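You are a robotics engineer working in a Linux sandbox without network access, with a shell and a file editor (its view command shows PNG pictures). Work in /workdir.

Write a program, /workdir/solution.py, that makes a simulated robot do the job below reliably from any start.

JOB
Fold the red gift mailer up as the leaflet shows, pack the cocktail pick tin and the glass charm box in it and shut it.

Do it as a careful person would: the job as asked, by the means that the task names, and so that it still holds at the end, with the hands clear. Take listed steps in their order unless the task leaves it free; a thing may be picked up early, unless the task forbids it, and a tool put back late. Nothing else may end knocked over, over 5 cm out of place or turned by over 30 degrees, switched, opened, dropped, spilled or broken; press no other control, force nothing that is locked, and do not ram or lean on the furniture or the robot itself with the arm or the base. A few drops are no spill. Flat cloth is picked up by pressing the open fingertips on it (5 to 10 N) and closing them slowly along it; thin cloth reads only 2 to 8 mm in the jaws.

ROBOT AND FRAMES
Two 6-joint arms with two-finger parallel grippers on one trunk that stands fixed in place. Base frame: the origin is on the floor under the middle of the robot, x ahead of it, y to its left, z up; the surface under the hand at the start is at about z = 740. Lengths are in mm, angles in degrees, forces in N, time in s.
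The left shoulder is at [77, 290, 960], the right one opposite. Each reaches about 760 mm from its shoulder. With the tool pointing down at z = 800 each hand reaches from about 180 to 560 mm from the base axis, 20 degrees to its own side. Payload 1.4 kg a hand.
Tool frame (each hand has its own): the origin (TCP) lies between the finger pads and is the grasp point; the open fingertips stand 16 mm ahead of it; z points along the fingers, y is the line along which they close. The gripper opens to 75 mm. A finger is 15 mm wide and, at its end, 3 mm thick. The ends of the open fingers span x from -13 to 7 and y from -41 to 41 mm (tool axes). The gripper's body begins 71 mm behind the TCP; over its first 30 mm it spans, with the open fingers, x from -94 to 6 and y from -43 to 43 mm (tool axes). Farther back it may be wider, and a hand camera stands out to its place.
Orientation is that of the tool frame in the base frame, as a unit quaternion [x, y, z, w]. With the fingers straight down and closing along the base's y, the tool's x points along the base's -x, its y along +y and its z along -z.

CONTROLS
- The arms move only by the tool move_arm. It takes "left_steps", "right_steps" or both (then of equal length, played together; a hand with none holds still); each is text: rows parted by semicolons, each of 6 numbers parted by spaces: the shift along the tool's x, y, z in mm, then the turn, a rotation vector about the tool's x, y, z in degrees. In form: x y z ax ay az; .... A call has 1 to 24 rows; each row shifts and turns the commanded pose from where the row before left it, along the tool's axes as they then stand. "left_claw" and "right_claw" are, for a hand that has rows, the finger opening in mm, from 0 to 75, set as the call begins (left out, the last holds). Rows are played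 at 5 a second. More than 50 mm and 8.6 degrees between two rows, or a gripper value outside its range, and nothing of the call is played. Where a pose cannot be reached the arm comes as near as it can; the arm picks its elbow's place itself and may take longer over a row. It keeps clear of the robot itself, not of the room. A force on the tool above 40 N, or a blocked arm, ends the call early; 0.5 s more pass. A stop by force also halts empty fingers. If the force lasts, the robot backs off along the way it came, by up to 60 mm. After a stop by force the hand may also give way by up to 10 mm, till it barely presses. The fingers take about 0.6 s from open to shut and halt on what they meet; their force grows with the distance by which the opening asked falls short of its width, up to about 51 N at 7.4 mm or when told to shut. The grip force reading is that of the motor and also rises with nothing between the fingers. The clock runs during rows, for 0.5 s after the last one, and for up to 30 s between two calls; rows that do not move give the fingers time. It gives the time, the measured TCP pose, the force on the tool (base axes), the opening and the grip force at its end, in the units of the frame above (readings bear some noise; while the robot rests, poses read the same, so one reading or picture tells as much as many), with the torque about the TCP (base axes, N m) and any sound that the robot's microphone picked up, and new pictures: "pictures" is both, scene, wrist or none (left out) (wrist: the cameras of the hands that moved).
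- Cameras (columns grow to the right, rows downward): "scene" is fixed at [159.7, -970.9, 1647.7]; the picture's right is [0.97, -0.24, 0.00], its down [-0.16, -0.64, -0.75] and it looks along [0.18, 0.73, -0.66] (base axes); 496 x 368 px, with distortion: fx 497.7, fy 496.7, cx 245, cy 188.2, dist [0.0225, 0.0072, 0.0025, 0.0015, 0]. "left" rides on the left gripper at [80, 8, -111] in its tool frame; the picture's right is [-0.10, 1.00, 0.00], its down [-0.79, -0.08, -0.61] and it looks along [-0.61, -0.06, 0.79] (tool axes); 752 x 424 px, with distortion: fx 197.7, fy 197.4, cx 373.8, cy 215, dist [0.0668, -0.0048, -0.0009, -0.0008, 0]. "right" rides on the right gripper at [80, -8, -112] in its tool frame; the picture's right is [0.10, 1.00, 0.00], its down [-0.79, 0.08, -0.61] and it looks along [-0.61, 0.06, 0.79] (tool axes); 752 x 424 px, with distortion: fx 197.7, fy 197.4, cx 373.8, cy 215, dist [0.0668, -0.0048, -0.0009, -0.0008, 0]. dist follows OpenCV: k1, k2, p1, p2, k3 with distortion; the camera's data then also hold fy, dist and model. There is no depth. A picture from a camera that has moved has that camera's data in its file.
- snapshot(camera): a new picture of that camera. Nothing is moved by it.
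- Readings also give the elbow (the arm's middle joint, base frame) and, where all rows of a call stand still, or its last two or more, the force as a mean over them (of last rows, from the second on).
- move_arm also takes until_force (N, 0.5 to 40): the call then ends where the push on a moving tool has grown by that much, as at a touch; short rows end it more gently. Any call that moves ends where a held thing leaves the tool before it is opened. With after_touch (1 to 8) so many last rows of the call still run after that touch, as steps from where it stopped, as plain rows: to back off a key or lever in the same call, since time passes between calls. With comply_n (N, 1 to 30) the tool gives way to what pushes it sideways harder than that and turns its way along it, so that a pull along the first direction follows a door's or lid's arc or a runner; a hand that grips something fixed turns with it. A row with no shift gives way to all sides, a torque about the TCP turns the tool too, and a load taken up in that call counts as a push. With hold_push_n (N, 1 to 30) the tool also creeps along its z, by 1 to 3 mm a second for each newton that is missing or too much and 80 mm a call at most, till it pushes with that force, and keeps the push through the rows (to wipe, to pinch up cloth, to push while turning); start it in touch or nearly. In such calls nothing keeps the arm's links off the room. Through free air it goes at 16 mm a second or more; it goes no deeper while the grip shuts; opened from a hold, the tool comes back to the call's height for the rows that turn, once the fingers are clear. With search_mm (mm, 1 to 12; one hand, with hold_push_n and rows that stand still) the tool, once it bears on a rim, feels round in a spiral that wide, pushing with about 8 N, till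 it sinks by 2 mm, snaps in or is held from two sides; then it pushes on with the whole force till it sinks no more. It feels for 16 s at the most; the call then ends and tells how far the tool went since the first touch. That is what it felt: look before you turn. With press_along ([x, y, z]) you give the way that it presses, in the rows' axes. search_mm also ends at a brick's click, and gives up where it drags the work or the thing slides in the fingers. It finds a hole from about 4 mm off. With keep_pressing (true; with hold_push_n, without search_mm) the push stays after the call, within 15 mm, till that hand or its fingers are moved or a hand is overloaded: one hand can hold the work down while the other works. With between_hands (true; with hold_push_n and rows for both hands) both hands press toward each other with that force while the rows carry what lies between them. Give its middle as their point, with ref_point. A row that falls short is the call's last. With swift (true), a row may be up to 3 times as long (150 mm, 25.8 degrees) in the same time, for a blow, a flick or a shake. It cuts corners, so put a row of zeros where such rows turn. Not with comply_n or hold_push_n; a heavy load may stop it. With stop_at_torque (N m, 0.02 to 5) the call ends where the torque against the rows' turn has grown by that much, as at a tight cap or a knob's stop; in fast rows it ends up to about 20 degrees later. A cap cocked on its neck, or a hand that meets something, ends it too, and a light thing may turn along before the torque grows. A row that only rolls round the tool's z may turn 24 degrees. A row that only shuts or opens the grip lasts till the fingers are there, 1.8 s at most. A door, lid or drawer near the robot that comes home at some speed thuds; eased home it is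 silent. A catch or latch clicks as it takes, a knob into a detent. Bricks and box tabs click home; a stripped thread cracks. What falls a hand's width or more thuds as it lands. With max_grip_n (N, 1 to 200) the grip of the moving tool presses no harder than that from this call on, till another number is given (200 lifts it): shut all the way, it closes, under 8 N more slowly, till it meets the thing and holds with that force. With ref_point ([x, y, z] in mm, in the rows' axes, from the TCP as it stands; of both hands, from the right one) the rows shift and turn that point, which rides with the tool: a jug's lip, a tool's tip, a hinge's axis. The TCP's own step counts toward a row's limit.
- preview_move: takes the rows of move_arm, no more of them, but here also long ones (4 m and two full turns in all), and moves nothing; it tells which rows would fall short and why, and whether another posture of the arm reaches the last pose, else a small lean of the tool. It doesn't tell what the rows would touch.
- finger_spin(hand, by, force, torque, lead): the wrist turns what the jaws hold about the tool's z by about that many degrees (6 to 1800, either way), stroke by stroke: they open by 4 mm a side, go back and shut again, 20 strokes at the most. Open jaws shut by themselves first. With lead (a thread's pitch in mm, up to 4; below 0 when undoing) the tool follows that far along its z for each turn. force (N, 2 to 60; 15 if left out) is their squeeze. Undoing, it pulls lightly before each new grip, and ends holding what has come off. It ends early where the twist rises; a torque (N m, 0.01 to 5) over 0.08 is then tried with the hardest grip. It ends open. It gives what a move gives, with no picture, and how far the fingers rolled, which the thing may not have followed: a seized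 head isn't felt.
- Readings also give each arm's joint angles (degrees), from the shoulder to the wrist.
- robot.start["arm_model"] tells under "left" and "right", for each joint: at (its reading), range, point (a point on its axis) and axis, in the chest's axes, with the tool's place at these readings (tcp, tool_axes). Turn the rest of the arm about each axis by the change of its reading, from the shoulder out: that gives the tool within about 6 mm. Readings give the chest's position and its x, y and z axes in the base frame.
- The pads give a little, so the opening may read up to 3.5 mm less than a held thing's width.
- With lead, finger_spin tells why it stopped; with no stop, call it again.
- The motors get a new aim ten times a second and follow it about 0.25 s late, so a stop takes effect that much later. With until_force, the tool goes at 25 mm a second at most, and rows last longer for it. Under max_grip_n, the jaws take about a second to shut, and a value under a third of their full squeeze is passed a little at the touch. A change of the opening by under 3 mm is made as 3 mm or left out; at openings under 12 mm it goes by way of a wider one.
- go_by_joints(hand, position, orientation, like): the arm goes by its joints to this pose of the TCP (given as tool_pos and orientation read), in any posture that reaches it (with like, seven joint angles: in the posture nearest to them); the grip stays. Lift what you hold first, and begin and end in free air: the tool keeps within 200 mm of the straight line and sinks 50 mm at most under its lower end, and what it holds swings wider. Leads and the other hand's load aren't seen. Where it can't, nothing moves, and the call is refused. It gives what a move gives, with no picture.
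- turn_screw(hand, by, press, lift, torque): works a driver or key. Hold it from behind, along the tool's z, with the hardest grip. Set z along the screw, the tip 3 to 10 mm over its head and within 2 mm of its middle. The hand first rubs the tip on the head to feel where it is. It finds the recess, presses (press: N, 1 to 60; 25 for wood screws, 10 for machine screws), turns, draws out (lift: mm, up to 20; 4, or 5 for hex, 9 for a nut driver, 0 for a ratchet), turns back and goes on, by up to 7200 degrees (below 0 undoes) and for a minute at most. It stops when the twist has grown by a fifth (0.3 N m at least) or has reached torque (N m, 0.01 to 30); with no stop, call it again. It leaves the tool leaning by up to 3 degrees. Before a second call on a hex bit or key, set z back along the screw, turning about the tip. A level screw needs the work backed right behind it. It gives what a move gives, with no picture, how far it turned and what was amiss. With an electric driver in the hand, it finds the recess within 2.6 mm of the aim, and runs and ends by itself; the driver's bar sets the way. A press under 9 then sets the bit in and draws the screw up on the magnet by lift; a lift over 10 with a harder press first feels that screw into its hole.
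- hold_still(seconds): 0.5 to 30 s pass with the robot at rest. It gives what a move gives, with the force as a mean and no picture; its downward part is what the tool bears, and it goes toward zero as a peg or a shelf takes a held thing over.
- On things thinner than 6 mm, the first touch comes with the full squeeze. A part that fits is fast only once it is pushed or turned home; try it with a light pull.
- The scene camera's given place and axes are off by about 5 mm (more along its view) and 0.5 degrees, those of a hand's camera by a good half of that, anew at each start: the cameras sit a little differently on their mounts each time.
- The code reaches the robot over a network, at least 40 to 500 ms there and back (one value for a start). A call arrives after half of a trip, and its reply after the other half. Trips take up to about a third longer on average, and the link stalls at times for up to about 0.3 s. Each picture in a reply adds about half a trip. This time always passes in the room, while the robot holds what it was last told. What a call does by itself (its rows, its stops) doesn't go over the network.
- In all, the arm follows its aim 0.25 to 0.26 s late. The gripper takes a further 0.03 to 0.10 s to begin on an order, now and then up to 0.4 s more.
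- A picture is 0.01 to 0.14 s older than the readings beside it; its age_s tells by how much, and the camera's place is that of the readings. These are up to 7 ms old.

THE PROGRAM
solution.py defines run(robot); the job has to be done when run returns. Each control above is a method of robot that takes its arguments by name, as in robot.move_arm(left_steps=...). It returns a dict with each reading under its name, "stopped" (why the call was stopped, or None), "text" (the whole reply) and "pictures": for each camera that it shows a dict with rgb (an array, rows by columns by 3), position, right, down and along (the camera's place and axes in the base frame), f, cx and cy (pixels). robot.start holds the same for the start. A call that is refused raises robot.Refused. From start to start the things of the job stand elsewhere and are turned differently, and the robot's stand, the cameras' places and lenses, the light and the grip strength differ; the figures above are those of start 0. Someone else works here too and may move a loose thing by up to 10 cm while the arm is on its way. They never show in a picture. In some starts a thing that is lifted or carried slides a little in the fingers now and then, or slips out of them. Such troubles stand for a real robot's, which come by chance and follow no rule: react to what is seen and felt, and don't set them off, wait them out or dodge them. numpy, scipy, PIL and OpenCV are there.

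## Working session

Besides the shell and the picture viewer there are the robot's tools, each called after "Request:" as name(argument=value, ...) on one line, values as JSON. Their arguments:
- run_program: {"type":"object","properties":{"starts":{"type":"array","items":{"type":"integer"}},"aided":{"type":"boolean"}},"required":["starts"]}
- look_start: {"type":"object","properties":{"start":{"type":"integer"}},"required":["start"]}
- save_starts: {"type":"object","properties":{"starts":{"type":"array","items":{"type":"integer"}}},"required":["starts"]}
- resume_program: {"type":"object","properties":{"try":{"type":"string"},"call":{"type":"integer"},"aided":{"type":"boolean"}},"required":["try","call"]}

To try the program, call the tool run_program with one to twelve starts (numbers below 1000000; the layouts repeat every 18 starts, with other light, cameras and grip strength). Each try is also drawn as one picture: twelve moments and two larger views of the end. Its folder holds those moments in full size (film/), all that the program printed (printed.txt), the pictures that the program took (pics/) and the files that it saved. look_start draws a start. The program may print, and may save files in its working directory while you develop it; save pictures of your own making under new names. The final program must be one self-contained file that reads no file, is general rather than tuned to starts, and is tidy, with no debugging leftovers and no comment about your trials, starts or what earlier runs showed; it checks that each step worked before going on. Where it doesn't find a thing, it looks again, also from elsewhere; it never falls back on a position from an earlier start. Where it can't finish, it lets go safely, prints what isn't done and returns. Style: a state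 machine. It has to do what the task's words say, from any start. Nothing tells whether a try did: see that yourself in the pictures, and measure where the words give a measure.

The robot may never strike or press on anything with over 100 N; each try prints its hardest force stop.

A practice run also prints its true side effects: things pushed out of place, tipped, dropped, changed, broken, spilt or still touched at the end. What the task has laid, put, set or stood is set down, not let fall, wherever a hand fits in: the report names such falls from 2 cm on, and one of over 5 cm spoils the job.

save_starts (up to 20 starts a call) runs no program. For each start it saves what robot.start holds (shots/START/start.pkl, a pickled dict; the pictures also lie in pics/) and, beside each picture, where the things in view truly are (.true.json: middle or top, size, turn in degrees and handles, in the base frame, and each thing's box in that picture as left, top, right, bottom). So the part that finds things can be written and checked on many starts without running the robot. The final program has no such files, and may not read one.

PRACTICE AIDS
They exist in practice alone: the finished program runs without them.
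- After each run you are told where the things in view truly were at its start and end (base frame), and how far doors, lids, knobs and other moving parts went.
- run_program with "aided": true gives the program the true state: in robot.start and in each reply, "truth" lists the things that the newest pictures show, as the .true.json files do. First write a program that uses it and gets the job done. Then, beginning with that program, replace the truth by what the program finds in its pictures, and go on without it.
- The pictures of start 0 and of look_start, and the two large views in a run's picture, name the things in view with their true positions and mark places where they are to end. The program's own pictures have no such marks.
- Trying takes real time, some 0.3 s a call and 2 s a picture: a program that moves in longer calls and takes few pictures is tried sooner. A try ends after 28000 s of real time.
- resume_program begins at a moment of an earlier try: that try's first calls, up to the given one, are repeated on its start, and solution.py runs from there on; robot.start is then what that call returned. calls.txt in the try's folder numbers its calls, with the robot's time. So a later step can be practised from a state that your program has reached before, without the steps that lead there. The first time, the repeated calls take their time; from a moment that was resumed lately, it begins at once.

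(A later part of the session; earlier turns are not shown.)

```bash
cd /workdir && cat st.py && cat e41.py e42.py
```

```text
KEY={'fw':'front wall','bw':'back wall','l':'lid','tf':'tuck flap'}
for _k,_s in (('l','left'),('r','right')):
    for _a,_b in (('fe','front ear'),('be','back ear'),('ow','outer wall'),('wt','wall top'),('iw','inner wall'),('lw','lid wing')): KEY[_k+_a]=_s+' '+_b
def angs(b): return {k:b.T[n]['now'] for k,n in KEY.items() if n in b.T}
def allang(b): return ' '.join(f"{k}={b.T[n]['now']:.0f}{'' if b.T[n]['n']==b.n else '?'}" for k,n in KEY.items() if n in b.T and abs(b.T[n]['now'])>1)
def backwall2(b):
    h,g='right','left'; R=tool2(-45,0,-20); y=0; RH=blade(0,0,35,180); bw=now(b,'back wall')
    pt=lambda u,r,a,c=(62,-18):A(u,c[0]+r*cs(a)[0],c[1]+r*cs(a)[1])
    p0=pt(96,156,bw+3)
    b.go(left=b.P([-198,10,30],RH),right=[b.P([190,60,90],R),b.P(p0+[75,10,5],R),b.P(p0+[0,14,-6],R)],left_claw=50,right_claw=0)
    H=press(b,g,(-198,10),RH,N=20,op=50,z=6)
    f=fold(b,h,A(94,62,-18),(0,1,0),Z,156,np.arange(90,bw+9,-13)[::-1],R,lambda a:np.interp(a,[50,80],[2,0]),y,(g,H),f=.5,give=(.5,0))
    f=fold(b,h,A(94,60,0),(0,1,0),Z,136,(102,114,125),R,0,y,(g,H),f=f,give=(.5,0))
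    for u,r in ((80,120),(65,100),(55,80)): f=fold(b,h,A(u,60,2),(0,1,0),Z,r,(125,),R,1,y,(g,H),f=f*1.15,give=(0,0))
    f=fold(b,h,A(55,58,4),(0,1,0),Z,76,(132,139),R,0,y,(g,H),f=f,tag='bw',give=(.5,0),cap=3)
    b.go(right=b.P(A(55,3,56),R,A(0,-.64,-.77)*6),lin=5); b.call('hold_still',seconds=25); b.p('held',b.tip(h),allang(b))
    b.go(right=[b.P(A(55,14,66),R),b.P(A(70,45,85),R),b.P(A(80,85,85),R),b.P(A(170,85,130),R)],lin=20); lift(b,g); b.p('rest %.1f'%bwang(b),allang(b))
def earpt(sg,end,th,a,r,s=14,off=6):
    """end: +1 back, -1 front"""
    c,sn=cs(th); w=A(0,end*c,sn); n=A(0,-end*sn,c); ca,sa=cs(a); U=A(sg,0,0)
    return A(sg*90,end*56.5,1.25)+s*w+r*(U*ca+n*sa)-off*(n*ca-U*sa), n*ca-U*sa
def holder(b,g,uv,N=22):
    sg=1 if g=='right' else -1; RH=blade(90,11,30,90-90*sg)
    b.go(**{g:[b.P([sg*150,uv[1]-10,110],RH),b.P([uv[0]+sg*15,uv[1]-5,60],RH)],g+'_claw':0})
    return press(b,g,uv,RH,N=N,z=3)
def backear(b,sg,H,top=148):
    h,g=HAND[sg],HAND[-sg]; k='lr'[sg>0]+'be'; R=tool2(-45*sg,0,-90); th=80
    b.go(**{h:[b.P([sg*200,75,70],R),b.P(earpt(sg,1,th,-20,52,16)[0],R)],h+'_claw':0})
    b.settle(h,earpt(sg,1,th,-14,44)[0],R,n=1,tol=2)
    b.exp(**{k:64},skip=k); b.go(**{h:[b.P(earpt(sg,1,th,a,44)[0],R,1.5*earpt(sg,1,th,a,44)[1]) for a in (10,30,48,64)]},lin=8); b.p(b.n,'ear',b.ang(),b.mp())
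    b.exp(**{k:30}); R2=lambda a:blade(90,np.interp(a,[30,110],[16,21]),np.interp(a,[30,110],[42,28]),90-90*sg)
    b.go(**{h:[b.P([sg*150,42,18],R),b.P([sg*185,40,25],R),b.P([sg*185,40,25],R2(0)),b.P([sg*155,52,16],R2(0)),b.P([sg*137,51,16],R2(0))]},lin=20); b.p(b.n,'rest',b.ang(),b.mp())
    for a in (40,65,90,115,135,top):
        b.exp(**{k:a}); p,t=earpt(sg,1,th-6*(a>100),a,40,16); b.go(**{h:b.P(p,R2(a),1.5*t)},lin=8); b.p(b.n,'ear',a,b.tip(h)-p,b.ang(),b.mp())
    b.exp(**{k:85})
    b.go(**{h:[b.P(earpt(sg,1,th,a,42,18)[0],R2(a)) for a in (125,100,75)]+[b.P([sg*150,10,60],R2(75))]},lin=12); b.p(b.n,'rest',b.ang(),b.mp())
def frontear(b,sg,H,top=148,op=46):
    h,g=HAND[sg],HAND[-sg]; k='lr'[sg>0]+'fe'; th=83
    R=lambda a:blade(90,np.interp(a,[40,125],[18,-4]),np.interp(a,[0,70,130],[30,38,30]),90-90*sg); y=-yo(R(0),90,op)
    p=earpt(sg,-1,th,-16,40,18)[0]; b.exp(skip=k)
    b.go(**{h:[b.P([sg*175,0,90],R(0),y=y),b.P([sg*175,-72,60],R(0),y=y),b.P(p+[sg*25,0,12],R(0),y=y)],h+'_claw':op}); b.settle(h,p,R(0),y=y,n=1,tol=2)
    for a in (15,40,65,90,112,130):
        b.exp(**{k:a}); p,t=earpt(sg,-1,th,a,38,18,off=np.interp(a,[30,90,130],[3,7,3])); b.go(**{h:b.P(p,R(a),1.5*t,y)},lin=8); b.p(b.n,'ear',a,b.tip(h,y)-p,b.ang(),b.mp())
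    b.exp(**{k:top},skip=k+' fw')
    for o in (34,26):
        b.go(**{h:b.P([sg*59,-60.5+o/2,24],R(130)),h+'_claw':o},lin=5,still=3); b.p(b.n,'pinch',o,b.tip(h),b.ang(),b.mp())
    b.exp(**{k:120}); b.go(**{h:b.P([sg*64,-42,24],R(130)),h+'_claw':op},lin=5,still=2); b.exp(**{k:85})
    b.go(**{h:[b.P([sg*85,-42,28],R(110)),b.P([sg*110,-45,40],R(90)),b.P([sg*150,-45,90],R(90))]},lin=12); b.p(b.n,'rest',b.ang(),b.mp())
def frontear(b,sg,top=150,th=83,r=33,a0=30):
    h=HAND[sg]; k='lr'[sg>0]+'fe'
    R=lambda a:rv([90-th,0,0])@tool(0,0,-90-sg*(90-a)); p=lambda a,s=36:earpt(sg,-1,th,a,r,s,0)[0]
    b.exp(skip=k); b.go(**{h:[b.P([sg*165,-30,100],R(110)),b.P(p(5,75),R(a0))],h+'_claw':36}); b.settle(h,p(5,64),R(a0),n=1,tol=2)
    b.go(**{h:b.P(p(5),R(a0))},lin=8); b.p(b.n,'down',b.tip(h)-p(5),b.ang(),b.mp())
    b.exp(**{k:a0}); b.go(**{h:b.P(p(a0),R(a0)),h+'_claw':0},lin=4,still=2,max_grip_n=15); b.p(b.n,'shut',b.tip(h)-p(a0),b.ang(),b.mp(),b.last[h+'_opening'])
    for a in (60,90,120,top):
        b.exp(**{k:a}); b.go(**{h:[b.P(p(x),R(x)) for x in (a-20,a-10,a)]},lin=8); b.p(b.n,'ear',a,b.tip(h)-p(a),b.ang(),b.mp())
    b.call('hold_still',seconds=4); b.exp(**{k:85})
    b.go(**{h:[b.P(p(x),R(x)) for x in np.linspace(top,88,7)]},lin=8); b.p(b.n,'back',b.ang(),b.mp())
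    claw(b,h,24,max_grip_n=200); b.go(**{h:[b.P(p(88,75),R(88)),b.P([sg*165,-30,100],R(110))]},lin=12); b.p(b.n,'rest',b.ang(),b.mp())
def sidehold(b,g,u=135,N=18):
    sg=1 if g=='right' else -1; RH=blade(90,5,25,90-90*sg)
    b.go(**{g:[b.P([sg*(u+40),-5,100],RH),b.P([sg*(u+15),-5,40],RH)],g+'_claw':40})
    return press(b,g,(sg*u,-5),RH,N=N,z=4,op=40)
def uphold(b,sg):
    h=HAND[sg]; R=tool2(-45*sg,0,-90+70*sg); pt=lambda u,r,a:A(sg*u,60+r*cs(a)[0],r*cs(a)[1]); b.exp(skip='rlw llw l')
    b.go(**{h:[b.P([sg*200,0,110],R),b.P(pt(185,140,56),R),b.P(pt(102,136,56),R)],h+'_claw':0})
    b.exp(bw=90); b.go(**{h:[b.P(pt(102,136,a),R) for a in (70,82,93)]},lin=10); b.p('up',b.ang(),b.mp())
    b.exp(bw=85); b.go(**{h:[b.P(pt(102,136,78),R),b.P(pt(190,136,76),R)]},lin=20); b.p('rest',b.ang(),b.mp())
def basehold(b,g,u=28,N=22):
    sg=1 if g=='right' else -1; RH=blade(90+90*sg,10,24,270); b.exp(skip='base')
    b.go(**{g:[b.P([sg*170,-30,120],RH),b.P([sg*(u+15),-25,100],RH)],g+'_claw':0})
    return press(b,g,(sg*u,-2),RH,N=N,z=3.5)
def side1(b,sg,H):
    h,g=HAND[sg],HAND[-sg]; k='lr'[sg>0]; az=90+90*sg; R=lambda un:blade(az,un,20,270); U=A(sg,0,0); C=A(sg*93.3,0,1.25); op=56
    b.exp(skip=f'{k}iw {k}wt {k}ow'); b.go(**{h:b.P([sg*215,0,60],R(8))})
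    y,E=engage(b,h,(sg*223,0),az,R(8),F=6,op=op,tag='eng'); r=np.linalg.norm(E-C)
    b.exp(**{k+'ow':50}); a,dr=flick(b,h,C,U,Z,r,(8,18,30,42,52),lambda a:R(8+a*.3),lambda a:np.interp(a,[20,50],[6,2.5]),lambda a:1.5,y); b.p('flick',a,dr,b.ang(),b.mp())
    return y,R,C,U
def wallpt(u,th,s): return A(u,-56.5-s*cs(th)[0],1.25+s*cs(th)[1])
def pinchwall(b,g,u=52,th=84):
    sg=1 if g=='right' else -1; R=blade(90,90-th,24,90-90*sg); b.exp(skip='fw')
    b.go(**{g:[b.P([sg*150,-55,120],R),b.P(wallpt(sg*(u+22),th,100),R)],g+'_claw':36}); b.settle(g,wallpt(sg*(u+12),th,72),R,n=1,tol=2)
    b.go(**{g:b.P(wallpt(sg*u,th,36),R)},lin=9); claw(b,g,0,n=5,max_grip_n=30); b.p('pinch',b.tip(g),b.last[g+'_opening'],b.ang(),b.mp())
def side(b,sg,u=38):
    h,g=HAND[sg],HAND[-sg]; k='lr'[sg>0]; az=90+90*sg; U=A(sg,0,0); C=A(sg*93.3,0,1.25); R=lambda un,le:blade(az,un,le,270); RG=lambda un:blade(90,un,24,90+90*sg)
    b.exp(skip=f'{k}iw {k}wt {k}ow'); b.go(**{h:[b.P([sg*215,-20,110],R(30,10)),b.P([sg*245,-25,30],R(45,10))],h+'_claw':0})
    pinchwall(b,g); p0=b.tip(g); b.exp(skip=f'{k}iw {k}wt {k}ow fw')
    b.go(**{g:b.P(p0+[0,9,38],RG(-4))},lin=8); b.p('lifted',b.tip(g),b.ang(),b.mp())
    b.settle(h,A(sg*240,-25,10),R(45,10),n=1,tol=2); b.go(**{h:b.P([sg*210,-25,8],R(45,10))},lin=8); b.p('under',b.tip(h),b.ang(),b.mp()); b.snap(h)
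    pg=A(p0[0],-56.5,p0[2])
    b.go(**{g:b.P(pg,RG(0),-3*Z),h:b.P([sg*207,-22,16],R(45,10))},lin=6); p=b.tip(g); b.go(**{g:b.P([pg[0],pg[1],p[2]],RG(0),-16*Z)}); b.p('down',b.tip(g),b.ang(),b.mp())
    b.snap('scene'); b.truth_pose()
    for a,op in ((15,0),(30,0),(50,20),(70,44),(90,66)):
        b.exp(**{k+'ow':a}); c,s=cs(a); Ra=R(np.interp(a,[30,90],[45,30]),np.interp(a,[30,80],[10,24]))
        b.go(**{h:b.P(C+np.interp(a,[15,90],[114,104])*(c*U+s*Z)+3*(s*U-c*Z)+A(0,np.interp(a,[0,50],[-22,0]),0),Ra,1.2*(c*Z-s*U),-yo(Ra,az,op)),h+'_claw':op},lin=12); b.p(b.n,'ow',a,b.ang(),b.mp())
    b.dump('s0'); b.p('calls',b.n)
def roll(b,sg):
    h,g=HAND[sg],HAND[-sg]; k='lr'[sg>0]; az=90+90*sg; U=A(sg,0,0); R=lambda un,le=24:blade(az,un,le,270); b.Fi[h]=np.zeros(3)
    for ps,r,un,op,f in ((110,39,30,66,2),(130,38,28,66,2),(150,38,25,66,2),(170,38,22,66,2),(190,39,19,62,2),(205,40,16,54,2),(220,41,13,44,2),(235,42,9,33,2),(250,42,5,22,2),(262,42,2,14,1)):
        c,s=cs(ps); n=s*U-c*Z; p=A(sg*np.interp(ps,[90,200],[92,87.5]),0,66)+r*(c*U+s*Z)+3*n; y=-yo(R(un),az,op); b.exp(**{k+'wt':min(90,ps-90),k+'iw':max(0,ps-180)})
        tr(b,{h:W(p,R(un),A(0,0,-f*n[2]) if ps>180 else -f*n,y)},keep=True,cap=4,gain=.6,lin=6,still=1,**{h+'_claw':op}); b.p(b.n,'roll',ps,b.tip(h,y)-p,b.Fi[h],b.last[h+'_opening'],b.ang(),b.mp())
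    b.go(**{h:b.P([sg*90,0,23],R(0)),h+'_claw':0},lin=3,still=6,max_grip_n=12); b.p(b.n,'lock',b.tip(h),b.last[h+'_opening'],b.ang(),b.mp()); b.snap(h)
    for F in (8,16,24): b.go(**{h:b.P(b.tip(h),R(0),-F*Z)},still=2); b.p(b.n,'push',b.tip(h),b.last[h+'_opening'],b.ang(),b.mp())
    b.go(**{h:b.P(b.tip(h),R(0))})
    claw(b,h,30,max_grip_n=200); b.p(b.ang()); b.go(**{h:[b.P([sg*90,-20,80],R(0)),b.P([sg*150,-30,110],R(0))]},lin=12); b.snap(h); b.p('rest',b.ang(),b.mp())
def snd(b): return [l for l in b.last['text'].split('\n') if l.startswith('heard')]
def fa(b,sg):
    s='right' if sg>0 else 'left'; a=[now(b,k) for k in ('back wall',s+' outer wall',s+' wall top',s+' inner wall')]; o,t,i=a[1:]; P=A(93.3,1.25)+63*A(*cs(o))+6.8*A(*cs(o+t))+63.4*A(*cs(o+t+i))
    return ' '.join('%.1f'%x for x in a)+' tab (%.1f %.1f)'%tuple(P)
def roll(b,sg):
    h,g=HAND[sg],HAND[-sg]; k='lr'[sg>0]; az=90+90*sg; U=A(sg,0,0); R=lambda un,le=24:blade(az,un,le,270); b.Fi[h]=np.zeros(3)
    def pr(t): b.p(b.n,t,b.tip(h),b.last[h+'_opening'],b.last[h+'_finger_force'],fa(b,sg),b.mp())
    for ps,r,un,op,f in ((110,39,30,66,2),(130,38,28,66,2),(150,38,25,66,2),(170,38,22,66,2),(190,39,19,62,2),(205,42,16,54,2),(220,46,13,46,2),(235,51,9,38,2),(250,55,5,29,2)):
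        c,s=cs(ps); n=s*U-c*Z; p=A(sg*np.interp(ps,[90,200],[92,87.5]),0,66)+r*(c*U+s*Z)+3*n; Ra=R(un); y=-yo(Ra,az,op); b.exp(**{k+'wt':min(90,ps-90),k+'iw':max(0,ps-180)})
        tr(b,{h:W(p,Ra,A(0,0,-f*n[2]) if ps>180 else -f*n,y)},keep=True,cap=4,gain=.6,lin=6,still=1,**{h+'_claw':op}); pr('roll %d'%ps)
    b.go(**{h:b.P([sg*89,0,13],R(2)),h+'_claw':0},lin=3,still=6,max_grip_n=200); pr('lock')
    claw(b,h,0,n=4,max_grip_n=3); pr('eased')
    for F in (6,10,14,18):
        b.go(**{h:b.P(b.tip(h),R(0),-F*Z)},still=2); pr('push %d'%F)
        if b.tip(h)[2]<8 or snd(b): break
    b.go(**{h:b.P(b.tip(h),R(0))})
    claw(b,h,30,max_grip_n=200); b.go(**{h:[b.P([sg*90,-20,80],R(0)),b.P([sg*150,-30,110],R(0))]},lin=12); b.snap(h); b.p('rest',b.ang(),b.mp())
def letwall(b,g):
    sg=1 if g=='right' else -1; R=b.M[1].T@b.aim[g][1]; p=b.tip(g); b.go(**{g:b.P(p,R)}); claw(b,g,24,max_grip_n=200)
    b.go(**{g:[b.P(p+[sg*15,0,45],R),b.P([sg*150,-55,120],R)]},lin=15)
def lidback(b,sg):
    h=HAND[sg]; R=tool2(-45*sg,0,-90+70*sg); b.exp(skip='rlw llw l')
    b.go(**{h:[b.P([sg*200,0,130],R),b.P([sg*120,25,125],R)],h+'_claw':0})
    b.go(**{h:b.P([sg*120,72,125],R)},lin=10); b.p('back',b.ang(),b.mp())
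    b.go(**{h:[b.P([sg*120,35,125],R),b.P([sg*200,0,130],R)]},lin=20); b.p('rest',b.ang(),b.mp())
def side(b,sg,back=True):
    h,g=HAND[sg],HAND[-sg]; k='lr'[sg>0]; az=90+90*sg; U=A(sg,0,0); C=A(sg*93.3,0,1.25); R=lambda un,le:blade(az,un,le,270); RG=lambda un:blade(90,un,24,90+90*sg)
    pinchwall(b,g,th=88); p0=b.tip(g)
    if back: b.go(**{g:b.P(p0,RG(0),-8*Z)}); lidback(b,sg); b.go(**{g:b.P(p0,RG(0))})
    b.exp(skip=f'{k}iw {k}wt {k}ow fw'); b.go(**{h:[b.P([sg*215,-20,110],R(30,10)),b.P([sg*245,-25,30],R(45,10))],h+'_claw':0})
    b.go(**{g:b.P(p0+[0,9,38],RG(-4))},lin=8); b.p('lifted',b.tip(g),b.ang(),b.mp())
    b.settle(h,A(sg*240,-25,10),R(45,10),n=1,tol=2); b.go(**{h:b.P([sg*210,-25,8],R(45,10))},lin=8); b.p('under',b.tip(h),b.ang(),b.mp())
    pg=A(p0[0],-56.5,p0[2])
    b.go(**{g:b.P(pg,RG(0),-3*Z),h:b.P([sg*207,-22,16],R(45,10))},lin=6); p=b.tip(g); b.go(**{g:b.P([pg[0],pg[1],p[2]],RG(0),-16*Z)}); b.p('down',b.tip(g),b.ang(),b.mp())
    b.snap('scene'); b.truth_pose()
    for a,op in ((15,0),(30,0),(50,20),(70,44),(90,66)):
        b.exp(**{k+'ow':a}); c,s=cs(a); Ra=R(np.interp(a,[30,90],[45,30]),np.interp(a,[30,80],[10,24]))
        b.go(**{h:b.P(C+np.interp(a,[15,90],[114,104])*(c*U+s*Z)+3*(s*U-c*Z)+A(0,np.interp(a,[0,50],[-22,0]),0),Ra,1.2*(c*Z-s*U),-yo(Ra,az,op)),h+'_claw':op},lin=12); b.p(b.n,'ow',a,b.ang(),b.mp())
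def toppress(b,sg):
    h=HAND[sg]; R=blade(90,12,5,90-90*sg); b.exp(skip='lwt rwt liw riw low row')
    b.go(**{h:b.P([sg*95,-8,95],R),h+'_claw':0}); b.settle(h,A(sg*87,-8,76),R,n=1)
    b.go(**{h:b.P([sg*87,-8,66],R,-3*Z)},lin=5)
    for F in (8,14,22):
        b.go(**{h:b.P(b.tip(h),R,-F*Z)},still=2); b.p(b.n,'top',F,b.tip(h),fa(b,sg),b.mp())
        if snd(b): break
    lift(b,h,dz=40)
def pack(b,h,name,wid,z,v=-4):
    sg=1 if h=='right' else -1; t=b.T[name]; c=b.M[1].T@(np.array(t['centre'])-b.M[0]); a=t['yaw']-yaw_of(b); a0=-90+45*sg; a=a0+(a-a0+90)%180-90
    R=tool(0,0,a); R1=blade(90,12,0,90-90*sg); at=lambda z:A(c[0],c[1],z)
    b.go(**{h:[b.P([sg*190,-30,120],R1),b.P(at(90),R)],h+'_claw':75}); b.settle(h,at(30),R,n=1); b.settle(h,at(5),R,n=1,lin=10)
    claw(b,h,0,n=6,max_grip_n=12); z0=b.tip(h)[2]; b.p('grip',b.tip(h)-at(0),b.last[h+'_opening'],b.last[h+'_finger_force'])
    b.go(**{h:[b.P(at(100),R),b.P([sg*150,-10,100],R1),b.P([0,v-16,100],R1),b.P([0,v-8,60],R1)]},lin=25); b.p('over',b.tip(h),b.force(h),b.last[h+'_ft_force'])
    b.settle(h,A(0,v,z+z0+12),R1,n=1,lin=15); b.go(**{h:b.P([0,v,z+z0+wid*.1],R1,-2*Z)},lin=4,still=2); b.p('set',b.tip(h),b.T[name]['centre'],b.ang(),b.mp())
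    b.go(**{h:b.P(b.tip(h),R1)}); claw(b,h,wid+8,max_grip_n=200)
    b.go(**{h:[b.P([0,v-16,100],R1),b.P([sg*160,-20,120],R1)]},lin=20); b.p('out',b.T[name]['centre'],b.T[name]['yaw'],b.ang(),b.mp())
def lidpt(l,s,u=0,off=0):
    c,sn=cs(l); return A(u,57,64.25)+s*A(0,-sn,c)+off*A(0,c,sn)
def wingpose(sg,a,l,r=34,s=64,lam=42,back=0):
    Q=rv([l,0,0])@rv([0,0,-sg*a]); c,sn=cs(lam); R=Q@frame([-sg*sn,0,-c],[sg*c,0,-sn])
    return lidpt(l,s,sg*82.3)+Q@A(sg*r,0,0)-back*R[:,2],R
def wings(b,top=95,L=36):
    def both(f): return {HAND[s]:f(s) for s in (1,-1)}
    def pr(t): b.p(b.n,t,*[b.M[1].T@(b.M[0]+b.M[1]@b.tip(h)-b.aim[h][0]) for h in SIDES],b.ang(),b.mp())
    b.exp(skip='llw rlw')
    b.go(**both(lambda s:[b.P([s*230,-20,170],wingpose(s,0,0)[1]),b.P(*wingpose(s,0,0,back=50))]),left_claw=36,right_claw=36)
    b.go(**both(lambda s:b.P(*wingpose(s,0,0))),lin=10); pr('on')
    b.go(**both(lambda s:b.P(*wingpose(s,0,0))),left_claw=0,right_claw=0,still=6,max_grip_n=25); pr('shut %s %s'%(b.last['left_opening'],b.last['right_opening']))
    for a in (30,60,top):
        b.exp(llw=a,rlw=a); b.go(**both(lambda s:[b.P(*wingpose(s,x,0),-3*Z) for x in (a-20,a-10,a)]),lin=8); pr('wing %d'%a)
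< truncated lines 175-210 >
....n)
def flap(b):
    h='right'; RH=blade(90,-8,30,180); b.exp(skip='l tf')
    def pr(t): b.p(b.n,t,b.tip(h),b.M[1].T@(b.M[0]+b.M[1]@b.tip(h)-b.aim[h][0]),b.tip('left'),b.ang(),b.mp(),snd(b))
    b.go(left=[b.P([-130,40,130],RH),b.P([-35,42,100],RH)],left_claw=0); H=press(b,'left',(-20,42),RH,N=10,z=66); pr('hold')
    R=lambda ph:blade(90,np.interp(ph,[90,160],[15,25]),25,0)
    b.truth_pose()
    for l,tf in ((87,25),(85,50),(82,70),(75,84),(66,94),(58,100),(56,112),(62,110),(67,106)):
        p,n=flappt(l,tf,36,12,3); b.exp(l=l,tf=tf)
        b.go(right=b.P(p,R(l+tf),-3.5*n),left=b.P(lidpt(l,15,-20,2),RH,H.F),lin=6); pr('flap %d %d'%(l,tf))
def crackflap(b,top=38):
    h='right'; R=lambda tf:blade(90,tf,45,0); p=lambda tf,r=26:flappt(0,tf,r,40+r-26)[0]; b.exp(skip='tf')
    b.go(right=[b.P([170,20,200],R(5)),b.P(p(0,75),R(5))],right_claw=44); b.settle(h,p(0,26),R(0),n=1,tol=2,lin=15)
    claw(b,h,0,n=6,max_grip_n=25); b.p('shut',b.tip(h)-p(0),b.ang(),b.mp())
    for way in ((10,20,30,top),(25,10,-4)):
        b.exp(tf=way[-1]); b.go(right=[b.P(p(x),R(x),-4*Z) for x in way],lin=8); b.p('crack',b.tip(h)-p(way[-1]),b.ang(),b.mp())
    b.go(right=b.P(p(-4),R(-4))); claw(b,h,36,max_grip_n=200); b.go(right=[b.P(p(0,70),R(0)),b.P([190,30,220],R(5))],lin=20); b.p('rest',b.ang(),b.mp())
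def wings(b,top=89,L=44):
    def both(f): return {HAND[s]:f(s) for s in (1,-1)}
    def pr(t): b.p(b.n,t,*[b.M[1].T@(b.M[0]+b.M[1]@b.tip(h)-b.aim[h][0]) for h in SIDES],b.ang(),b.mp(),snd(b))
    wp=lambda s,a,l,back=0:wingpose(s,a,l,38,70,36-l/8,back)
    b.exp(skip='llw rlw')
    b.go(**both(lambda s:[b.P([s*230,0,200],wp(s,0,0)[1]),b.P(*wp(s,0,0,50))]),left_claw=36,right_claw=36)
    b.go(**both(lambda s:b.P(*wp(s,0,0))),lin=10); pr('on')
    b.go(**both(lambda s:b.P(*wp(s,0,0))),left_claw=0,right_claw=0,still=6,max_grip_n=25); pr('shut %s %s'%(b.last['left_opening'],b.last['right_opening']))
    b.exp(llw=top,rlw=top); b.go(**both(lambda s:[b.P(*wp(s,x,0),-3*Z) for x in np.linspace(10,top,9)]),lin=8); pr('wing')
    for l in (12,24,34,L):
        b.exp(l=l); b.go(**both(lambda s:[b.P(*wp(s,top,x),-5*Z) for x in (l-5,l)]),lin=8); pr('lid %d'%l)
    pose=lambda s,back,du=0:b.P(wp(s,top,L,back)[0]+[s*du,0,du/3],wp(s,top,L)[1])
    RL=blade(90,-10,45,180); pt=lambda l,off=3,u=-25:lidpt(l,62,u,off)
    b.go(left=pose(-1,0)); claw(b,'left',20,max_grip_n=200); pr('let'); b.exp(skip='llw rlw l tf')
    b.go(left=[pose(-1,26),pose(-1,26,30),b.P([-150,-15,110],blade(90,55,10,200)),b.P([-170,30,130],blade(90,10,25,180)),b.P(pt(L,25,-110),RL),b.P(pt(L,22),RL)],lin=25)
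    b.go(left=b.P(pt(L,4),RL),left_claw=0,lin=8,still=2); pr('behind')
    b.go(right=pose(1,0)); claw(b,'right',20,max_grip_n=200); pr('let')
    R=lambda ph:blade(90,np.interp(ph,[44,120,166],[8,8,22]),42,0); p=flappt(L,0,44,25,3)[0]
    b.go(right=[pose(1,28),pose(1,28,30),b.P([150,-20,110],blade(90,55,10,-20)),b.P([140,-30,190],blade(90,20,20,0)),b.P(p+[50,0,40],R(L))],lin=25)
    b.go(right=[b.P(p+[0,0,25],R(L)),b.P(p+[0,0,6],R(L))],right_claw=0,lin=12); pr('on top'); b.dump('s0'); b.p('calls',b.n)
    for l,tf,r in ((L,15,44),(L,35,44),(L+1,55,44),(L+2,75,44),(L+4,95,44),(52,114,44),(58,114,42),(64,110,36),(71,104,24)):
        p,n=flappt(l,tf,r,25,3); b.exp(l=l,tf=tf)
        b.go(right=b.P(p,R(l+tf),-1.5*n),left=b.P(pt(l),RL,-2.5*lidn(l)*(l>50)),lin=6); pr('flap %d %d'%(l,tf))
    b.go(right=[b.P([30,-62,85],R(166)),b.P([130,-70,130],R(120))],lin=12); pr('off')
    for l in (80,88):
        b.exp(l=l,tf=180-l); b.go(left=b.P(pt(l),RL,-4*lidn(l)),lin=6); pr('down')
    b.exp(l=90,tf=90); 
    for F in (8,14,22): b.go(left=b.P(b.tip('left'),RL,-F*Z),still=2); pr('press')
    lift(b,'left',dz=70); pr('free'); b.call('hold_still',seconds=10); pr('free')
def lidn(l): return A(0,*cs(l))
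def wings(b,top=89,L=44):
    def both(f): return {HAND[s]:f(s) for s in (1,-1)}
    def pr(t): b.p(b.n,t,*[b.M[1].T@(b.M[0]+b.M[1]@b.tip(h)-b.aim[h][0]) for h in SIDES],b.ang(),b.mp(),snd(b))
    wp=lambda s,a,l,back=0:wingpose(s,a,l,38,70,36-l/8,back)
    b.exp(skip='llw rlw')
    b.go(**both(lambda s:[b.P([s*230,-10,180],wp(s,0,0)[1]),b.P(*wp(s,0,0,50))]),left_claw=36,right_claw=36)
    b.go(**both(lambda s:b.P(*wp(s,0,0))),lin=10); pr('on')
    b.go(**both(lambda s:b.P(*wp(s,0,0))),left_claw=0,right_claw=0,still=6,max_grip_n=25); pr('shut %s %s'%(b.last['left_opening'],b.last['right_opening']))
    b.exp(llw=top,rlw=top); b.go(**both(lambda s:[b.P(*wp(s,x,0),-3*Z) for x in np.linspace(10,top,9)]),lin=8); pr('wing')
    b.exp(l=L); b.go(**both(lambda s:[b.P(*wp(s,top,x),-5*Z) for x in np.linspace(5,L,9)]),lin=8); pr('lid')
    pose=lambda s,back,du=0:b.P(wp(s,top,L,back)[0]+[s*du,0,du/3],wp(s,top,L)[1])
    b.go(right=pose(1,0)); claw(b,'right',20,max_grip_n=200); pr('let')
    R=blade(90,15,22,0); p=flappt(L,0,36,12,2)[0]; b.exp(skip='llw rlw l tf'); RH=blade(90,-8,30,180)
    b.go(right=[pose(1,28),pose(1,28,30),b.P([150,-20,110],blade(90,55,10,-20)),b.P([140,-30,190],blade(90,20,20,0)),b.P(p+[50,0,40],R)],lin=25)
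    b.go(right=[b.P(p+[0,0,25],R),b.P(p+[0,0,2],R)],right_claw=0,lin=12); pr('on top')
    b.go(left=pose(-1,0)); claw(b,'left',20,max_grip_n=200); pr('let')
    b.go(left=[pose(-1,26),pose(-1,26,30),b.P([-150,-15,110],blade(90,55,10,200)),b.P([-170,30,130],RH)],lin=25); pr('away')
    b.exp(l=87); b.go(right=[b.P(flappt(l,3,36,12,3)[0],R,-1.5*Z) for l in (52,60,67,74,81,87)],lin=8); pr('push')
    b.go(left=b.P([-35,38,100],RH),left_claw=0); press(b,'left',(-15,38),RH,N=10,z=66); pr('hold')
    for l,tf in ((87,25),(85,50)):
        p,n=flappt(l,tf,36,12,3); b.exp(l=l,tf=tf); b.go(right=b.P(p,R,-5*n),lin=5); pr('crack')
    b.exp(l=87,tf=17); b.go(right=[b.P([14,-92,80],R),b.P([14,-122,90],R)],lin=15); b.exp(l=70); lift(b,'left',dz=30); pr('rest')
    b.dump('s0'); b.p('calls',b.n)
def flap(b):
    RL=blade(90,-7,42,180); RR=blade(90,2,40,0); V=A(0,1,0); b.exp(skip='tf bw l')
    def pr(t): b.p(b.n,t,b.tip('left'),b.tip('right'),b.Fi['left'],b.Fi['right'],b.ang(),b.mp(),snd(b))
    b.go(left=[b.P([-10,75,90],RL),b.P([6,72,48],RL)],right=b.P([-6,-120,86],RR),lin=15)
    b.go(left=b.P([6,63,48],RL),right=b.P([-6,-107,86],RR),lin=4,still=1); pr('near')
    for v,z,F,l,tf in ((-101,84,3,68,25),(-94,80,5,62,45),(-85,76,5,58,66),(-74,73,5,55,85),(-62,72,5,52,100)):
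        b.exp(l=l,tf=tf); tr(b,dict(left=W([6,63,48],RL,-F*V),right=W([-6,v,z],RR,F*V)),keep=True,cap=5,gain=.7,lin=5); pr('squeeze')
    b.Fi={h:np.zeros(3) for h in SIDES}; R=lambda ph:blade(90,np.interp(ph,[110,166],[15,25]),36,0); b.exp(l=52,tf=55)
    b.go(left=b.P([6,63,48],RL),right=[b.P([-6,-80,78],RR),b.P([-6,-105,95],RR)],lin=10); pr('rest')
    b.go(right=[b.P([0,-95,135],R(110)),b.P(flappt(52,55,34,4,12)[0],R(110))],lin=15); pr('over')
    for l,tf,F in ((52,65,2),(52,82,3),(53,98,4),(54,113,4.5),(60,113,4.5),(66,109,4.5)):
        p,n=flappt(l,tf,34,4,3); b.exp(l=l,tf=tf); f=F*unit(A(0,57,64)+A(4,0,0)-p)
        tr(b,dict(left=W([6,63,48],RL,-f[1]*V),right=W(p,R(l+tf),f)),keep=True,cap=4,gain=.6,lin=5); pr('tuck %d %d'%(l,tf))
    b.Fi={h:np.zeros(3) for h in SIDES}; b.exp(l=70,tf=98)
    b.go(left=b.P([6,66,48],RL),right=[b.P([4,-62,74],R(166)),b.P([10,-75,85],R(166))],lin=6); pr('off')
    b.go(left=[b.P([0,75,80],RL),b.P([-120,60,130],RL)],right=[b.P([15,-70,125],R(110)),b.P([5,-35,120],R(110))],lin=20)
    for l in (74,82,89):
        b.exp(l=l,tf=min(180-l,96)); b.go(right=b.P(lidpt(l,96,5,3),R(110),-4*Z),lin=6); pr('down')
    for F in (10,18): b.go(right=b.P(b.tip('right'),R(110),-F*Z),still=2); pr('press')
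    lift(b,'right',dz=70); pr('free'); b.call('hold_still',seconds=10); pr('free')
def crackflap(b,top=52,end=2):
    h='right'; R=lambda tf:blade(90,tf,45,0); p=lambda tf,r=26:flappt(0,tf,r,40+r-26)[0]; b.exp(skip='tf')
    b.go(right=[b.P([170,20,200],R(5)),b.P(p(0,75),R(5))],right_claw=44); b.settle(h,p(0,26),R(0),n=1,tol=2,lin=15)
    claw(b,h,0,n=6,max_grip_n=25); b.p('shut',b.tip(h)-p(0),b.ang(),b.mp())
    for way in (np.linspace(10,top,5),np.linspace(top-10,end,4)):
        b.exp(tf=way[-1]); b.go(right=[b.P(p(x),R(x),A(0,1.2*(x>15)*(way[0]<20),-5)) for x in way],lin=8); b.p('crack',b.tip(h)-p(way[-1]),b.ang(),b.mp())
    b.go(right=b.P(p(end),R(end))); claw(b,h,44,max_grip_n=200); b.go(right=[b.P(p(end+5,70),R(end)),b.P([190,30,220],R(5))],lin=20); b.p('rest',b.ang(),b.mp())
def wings(b,top=89,L=44):
    def both(f): return {HAND[s]:f(s) for s in (1,-1)}
    def pr(t): b.p(b.n,t,*[b.M[1].T@(b.M[0]+b.M[1]@b.tip(h)-b.aim[h][0]) for h in SIDES],b.ang(),b.mp(),snd(b))
    wp=lambda s,a,l,back=0:wingpose(s,a,l,38,70,36-l/8,back)
    b.exp(skip='llw rlw')
    b.go(**both(lambda s:[b.P([s*230,-10,180],wp(s,0,0)[1]),b.P(*wp(s,0,0,50))]),left_claw=36,right_claw=36)
    b.go(**both(lambda s:b.P(*wp(s,0,0))),lin=10); pr('on')
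    b.go(**both(lambda s:b.P(*wp(s,0,0))),left_claw=0,right_claw=0,still=6,max_grip_n=25); pr('shut %s %s'%(b.last['left_opening'],b.last['right_opening']))
    b.exp(llw=top,rlw=top); b.go(**both(lambda s:[b.P(*wp(s,x,0),-3*Z) for x in np.linspace(10,top,9)]),lin=8); pr('wing')
    b.exp(l=L); b.go(**both(lambda s:[b.P(*wp(s,top,x),-5*Z) for x in np.linspace(5,L,9)]),lin=8); pr('lid')
    pose=lambda s,back,du=0:b.P(wp(s,top,L,back)[0]+[s*du,0,du/3],wp(s,top,L)[1])
    b.go(right=pose(1,0)); claw(b,'right',20,max_grip_n=200); pr('let')
    R=blade(90,15,22,0); p=flappt(L,3,24,12,2)[0]; b.exp(skip='llw rlw l tf'); RH=blade(90,-8,30,180)
    b.go(right=[pose(1,28),pose(1,28,30),b.P([150,-20,110],blade(90,55,10,-20)),b.P([140,-30,190],blade(90,20,20,0)),b.P(p+[50,0,40],R)],lin=25)
    b.go(right=[b.P(p+[0,0,25],R),b.P(p+[0,0,2],R)],right_claw=0,lin=12); pr('on top')
    b.go(left=pose(-1,0)); claw(b,'left',20,max_grip_n=200); pr('let')
    b.go(left=[pose(-1,26),pose(-1,26,30),b.P([-150,-15,110],blade(90,55,10,200)),b.P([-170,50,130],RH)],lin=25); pr('away')
    b.exp(l=76); b.go(right=[b.P(flappt(l,14,24,12,3)[0],R,-1.5*Z) for l in (46,52,58,64,70,76)],lin=8); pr('push')
    b.exp(l=50,tf=15); b.go(right=[b.P(flappt(l,12,26,12,3)[0],R) for l in (66,56,46)]+[b.P([20,-110,170],R)],lin=12); pr('rest')
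    b.dump('s0'); b.p('calls',b.n)
def flap(b,L=50):
    RL=blade(90,-10,45,180); RR=lambda tf:blade(90,np.interp(tf,[35,96],[-4,16]),np.interp(tf,[35,96],[42,36]),0); V=A(0,1,0); b.exp(skip='tf l'); H=A(0,57,64); pt=lambda l,off=3:lidpt(l,42,-8,off)
    def pr(t): b.p(b.n,t,b.tip('left'),b.tip('right'),b.Fi['left'],b.Fi['right'],b.ang(),b.mp(),snd(b))
    ed=lambda tf,dv=0:flappt(L,tf,54,-10)[0]+A(0,-9+dv,-18)
    b.go(left=[b.P(pt(L,25)-[60,0,0],RL),b.P(pt(L,12),RL)],right=b.P(ed(15,-14),RR(15)),left_claw=0,lin=20)
    b.go(left=b.P(pt(L),RL),right=b.P(ed(15),RR(15)),lin=4,still=1); pr('near')
    for tf,F in ((22,3),(34,4),(48,4),(64,4),(80,3.5),(96,3.5)):
        f=F*rv([-10,0,0])@unit(H-flappt(L,tf,54)[0])
        b.exp(tf=tf); tr(b,dict(left=W(pt(L),RL,-2*lidn(L)),right=W(ed(tf,2+max(0,tf-35)*.1),RR(tf),f)),keep=True,cap=3,gain=.6,lin=5); pr('squeeze %d'%tf)
    b.Fi={h:np.zeros(3) for h in SIDES}; R=lambda ph:blade(90,np.interp(ph,[110,166],[15,25]),40,0); b.exp(tf=52)
    b.go(left=b.P(pt(L),RL),right=[b.P(ed(80),RR(80)),b.P(ed(60),RR(70)),b.P(ed(45,-15),RR(70))],lin=10); pr('rest')
    b.go(right=[b.P([5,-100,145],R(110)),b.P(flappt(L,52,34,10,12)[0],R(110))],lin=15); pr('over')
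    for l,tf,F,G in ((L,65,1.5,1),(L,82,2.5,1.5),(L+1,98,3.5,2.5),(L+3,112,4,4),(60,112,4,7),(67,108,4,8)):
        p,n=flappt(l,tf,34,10,3); b.exp(l=l,tf=tf)
        tr(b,dict(left=W(pt(l),RL,-G*lidn(l)),right=W(p,R(l+tf),-F*n)),keep=True,cap=4,gain=.6,lin=5); pr('tuck %d %d'%(l,tf))
    b.Fi['right']=np.zeros(3); b.exp(l=70,tf=98)
    b.go(right=[b.P([10,-62,76],R(166)),b.P([20,-75,90],R(166))],lin=6); pr('off')
    b.go(right=[b.P([45,-70,125],R(110)),b.P([30,-40,120],R(110))],lin=20)
    for l in (74,82,89):
        b.exp(l=l,tf=min(180-l,96)); b.go(right=b.P(lidpt(l,96,30,3),R(110),-4*Z),left=b.P(pt(68,15)-[(l-65)*4,0,0],RL),lin=6); pr('down')
    for F in (10,18): b.go(right=b.P(b.tip('right'),R(110),-F*Z),still=2); pr('press')
    lift(b,'right',dz=70); pr('free'); b.call('hold_still',seconds=10); pr('free')
def flap(b,L=53):
    RL=blade(90,-7,42,180); RR=lambda tf:blade(90,np.interp(tf,[35,96],[-2,14]),np.interp(tf,[35,96],[42,36]),0); V=A(0,1,0); b.exp(skip='tf l bw'); H=A(0,57,64); B=A(6,66,48)
    def pr(t): b.p(b.n,t,b.tip('left'),b.tip('right'),b.Fi['left'],b.Fi['right'],b.ang(),b.mp(),snd(b))
    ed=lambda tf,dv=0:flappt(min(L,L+(50-L)*(tf-20)/60) if tf<80 else 50,tf,54,-8)[0]+A(0,-8+dv,-16)
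    b.go(left=[b.P([-40,80,90],RL),b.P(B+8*V,RL)],right=b.P(ed(20,-14),RR(15)),left_claw=0,lin=20)
    b.go(left=b.P(B,RL),right=b.P(ed(20),RR(15)),lin=4,still=1); pr('near')
    for tf,F in ((32,3),(46,5),(60,5),(76,4),(94,3.5)):
        f=F*unit(H-flappt(L,tf,54)[0])
        b.exp(tf=tf); tr(b,dict(left=W(B,RL,-f[1]*V),right=W(ed(tf,max(0,tf-35)*.1),RR(tf),f)),keep=True,cap=3,gain=.6,lin=5); pr('squeeze %d'%tf)
    b.Fi={h:np.zeros(3) for h in SIDES}; R=lambda ph:blade(90,np.interp(ph,[110,166],[15,25]),38,0); b.exp(tf=50); L=50
    b.go(left=b.P(B,RL),right=[b.P(ed(80),RR(80)),b.P(ed(60),RR(70)),b.P(ed(45,-15),RR(70))],lin=10); pr('rest')
    op=46; R=blade(90,28,30,0); y=-yo(R,90,op); y*=(op/2)/abs(y)
    b.go(right=[b.P([5,-100,150],R,y=y),b.P(flappt(L,48,32,4,12)[0],R,y=y)],lin=15,right_claw=op); pr('over')
    for l,tf,r,F in ((L,62,32,2),(L,80,32,3.5),(L+1,97,32,4.5),(L+3,113,34,4.5),(56,113,42,4.5),(62,112,40,4.5),(68,108,35,4.5)):
        p,n=flappt(l,tf,r,4,1.5); b.exp(l=l,tf=tf); f=F*unit(H+A(4,0,0)-p)-(l>55)*2.5*Z
        tr(b,dict(left=W(B,RL,-f[1]*V*.8),right=W(p,R,f,y)),keep=True,cap=4,gain=.6,lin=5); pr('tuck %d %d %s'%(l,tf,b.tip('right',y)-p))
    b.Fi={h:np.zeros(3) for h in SIDES}; b.exp(l=70,tf=98); RP=blade(90,10,25,0); p=b.tip('right',-y); y2=-np.sign(y)*38
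    b.go(left=b.P(B,RL),right=b.P(p,RP,-2*Z,y2),right_claw=75,lin=6); pr('off')
    b.go(left=[b.P([0,78,80],RL),b.P([-120,60,130],RL)],lin=20)
    for l in (74,82,89):
        b.exp(l=l,tf=min(180-l,96)); b.go(right=b.P(lidpt(l,74,4,3),RP,-5*Z,y2),lin=6); pr('down %s'%b.tip('right',y2))
    if b.tip('right',y2)[2]<74:
        for F in (10,18): b.go(right=b.P(b.tip('right'),RP,-F*Z),still=2); pr('press')
    lift(b,'right',dz=70); pr('free'); b.call('hold_still',seconds=10); pr('free')
def go41(b):
    crackflap(b); b.snap('scene'); b.truth_pose(); wings(b); b.snap('scene'); b.truth_pose(); flap(b,now(b,'lid')); b.snap('right'); b.snap('scene'); b.p(allang(b),b.mp())
@guard
def run(b):
    b.load('/workdir/runs/067_start10/s1.pkl'); b.snap('scene'); b.truth_pose()
    go41(b); b.p('calls',b.n)
def go42(b):
    flap(b,50); b.snap('right'); b.snap('scene'); b.p(allang(b),b.mp())
@guard
def run(b):
    b.load('/workdir/runs/074_start10/s0.pkl'); b.snap('scene'); b.truth_pose()
    go42(b); b.p('calls',b.n)
```

Request:
resume_program(try="runs/074_start10", call=419, aided=true)

```text
start 10: the program ran to its end; ended at 815 s after 28 calls; force stops 0; side effects: none; picture: runs/075_start10/film.png
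truly, at the start (base frame, mm): red gift mailer middle [364.0, 6.0, 741.0], turned -83.0 degrees; cocktail pick tin middle [413.0, 258.0, 749.0], turned -40.0 degrees; red gift mailer inside top [368.0, 6.0, 743.0], turned -83.0 degrees; glass charm box middle [423.0, -311.0, 750.0], turned -116.0 degrees; red gift mailer left wall top middle [344.0, 165.0, 741.0], turned to 0.0 degrees (shut 90.0, open 0.0); red gift mailer left inner wall middle [340.0, 199.0, 741.0], turned to 0.0 degrees (shut 90.0, open 0.0); red gift mailer right front ear middle [293.0, -119.0, 741.0], turned to -0.0 degrees (shut 90.0, open 0.0); red gift mailer left outer wall middle [349.0, 130.0, 741.0], turned to -0.0 degrees (shut 90.0, open 0.0); red gift mailer right outer wall middle [380.0, -118.0, 741.0], turned to -0.0 degrees (shut 90.0, open 0.0); red gift mailer right wall top middle [384.0, -153.0, 741.0], turned to 0.0 degrees (shut 90.0, open 0.0); red gift mailer right inner wall middle [389.0, -187.0, 741.0], turned to 0.0 degrees (shut 90.0, open 0.0); red gift mailer left back ear middle [436.0, 131.0, 741.0], turned to 0.0 degrees (shut 90.0, open 0.0); red gift mailer left front ear middle [264.0, 109.0, 741.0], turned to -0.0 degrees (shut 90.0, open 0.0); red gift mailer front wall middle [277.0, -5.0, 741.0], turned to 0.0 degrees (shut 90.0, open 0.0); red gift mailer right back ear middle [465.0, -97.0, 741.0], turned to 0.0 degrees (shut 90.0, open 0.0); red gift mailer left lid wing middle [525.0, 132.0, 741.0], turned to 0.0 degrees (shut 90.0, open 0.0)
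truly, at the end (base frame, mm): red gift mailer middle [523.0, 12.0, 741.0], turned -81.0 degrees; cocktail pick tin middle [522.0, 5.0, 752.0], turned -83.0 degrees; glass charm box middle [525.0, 13.0, 771.0], turned -84.0 degrees; red gift mailer left lid wing middle [511.0, 94.0, 828.0], turned to 87.9 degrees (shut 90.0, open 0.0); red gift mailer left wall top middle [509.0, 101.0, 804.0], turned to 93.4 degrees (shut 90.0, open 0.0); red gift mailer left front ear middle [477.0, 96.0, 772.0], turned to 89.5 degrees (shut 90.0, open 0.0); red gift mailer left outer wall middle [508.0, 104.0, 773.0], turned to 89.6 degrees (shut 90.0, open 0.0); red gift mailer left inner wall middle [509.0, 97.0, 773.0], turned to 85.9 degrees (shut 90.0, open 0.0); red gift mailer front wall middle [467.0, 3.0, 773.0], turned to 89.9 degrees (shut 90.0, open 0.0); red gift mailer tuck flap middle [477.0, 5.0, 873.0], turned to 66.2 degrees (shut 90.0, open 0.0); red gift mailer left back ear middle [540.0, 106.0, 772.0], turned to 89.5 degrees (shut 90.0, open 0.0); red gift mailer lid middle [540.0, 15.0, 844.0], turned to 44.1 degrees (shut 90.0, open 0.0); red gift mailer right front ear middle [505.0, -82.0, 772.0], turned to 89.5 degrees (shut 90.0, open 0.0); red gift mailer right lid wing middle [537.0, -70.0, 828.0], turned to 87.9 degrees (shut 90.0, open 0.0); red gift mailer right wall top middle [536.0, -77.0, 805.0], turned to 87.1 degrees (shut 90.0, open 0.0); red gift mailer right inner wall middle [536.0, -73.0, 774.0], turned to 92.2 degrees (shut 90.0, open 0.0)
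truly, parts that move: red gift mailer left wall top turns from 90 (shut) to 0 (open) degrees: 0 at the start, -0.3 to 98.1 on the way, 93.4 at the end; red gift mailer left inner wall turns from 90 (shut) to 0 (open) degrees: 0 at the start, 0 to 106.9 on the way, 85.9 at the end; red gift mailer right front ear turns from 90 (shut) to 0 (open) degrees: -0 at the start, -10.9 to 149.5 on the way, 89.5 at the end; red gift mailer left outer wall turns from 90 (shut) to 0 (open) degrees: -0 at the start, -1 to 90.4 on the way, 89.6 at the end; red gift mailer right outer wall turns from 90 (shut) to 0 (open) degrees: -0 at the start, -0.1 to 90.4 on the way, 89.6 at the end; red gift mailer right wall top turns from 90 (shut) to 0 (open) degrees: 0 at the start, -0.4 to 90 on the way, 87.1 at the end; red gift mailer right inner wall turns from 90 (shut) to 0 (open) degrees: 0 at the start, 0 to 102.8 on the way, 92.2 at the end; red gift mailer left back ear turns from 90 (shut) to 0 (open) degrees: 0 at the start, -14.9 to 156.5 on the way, 89.5 at the end
```

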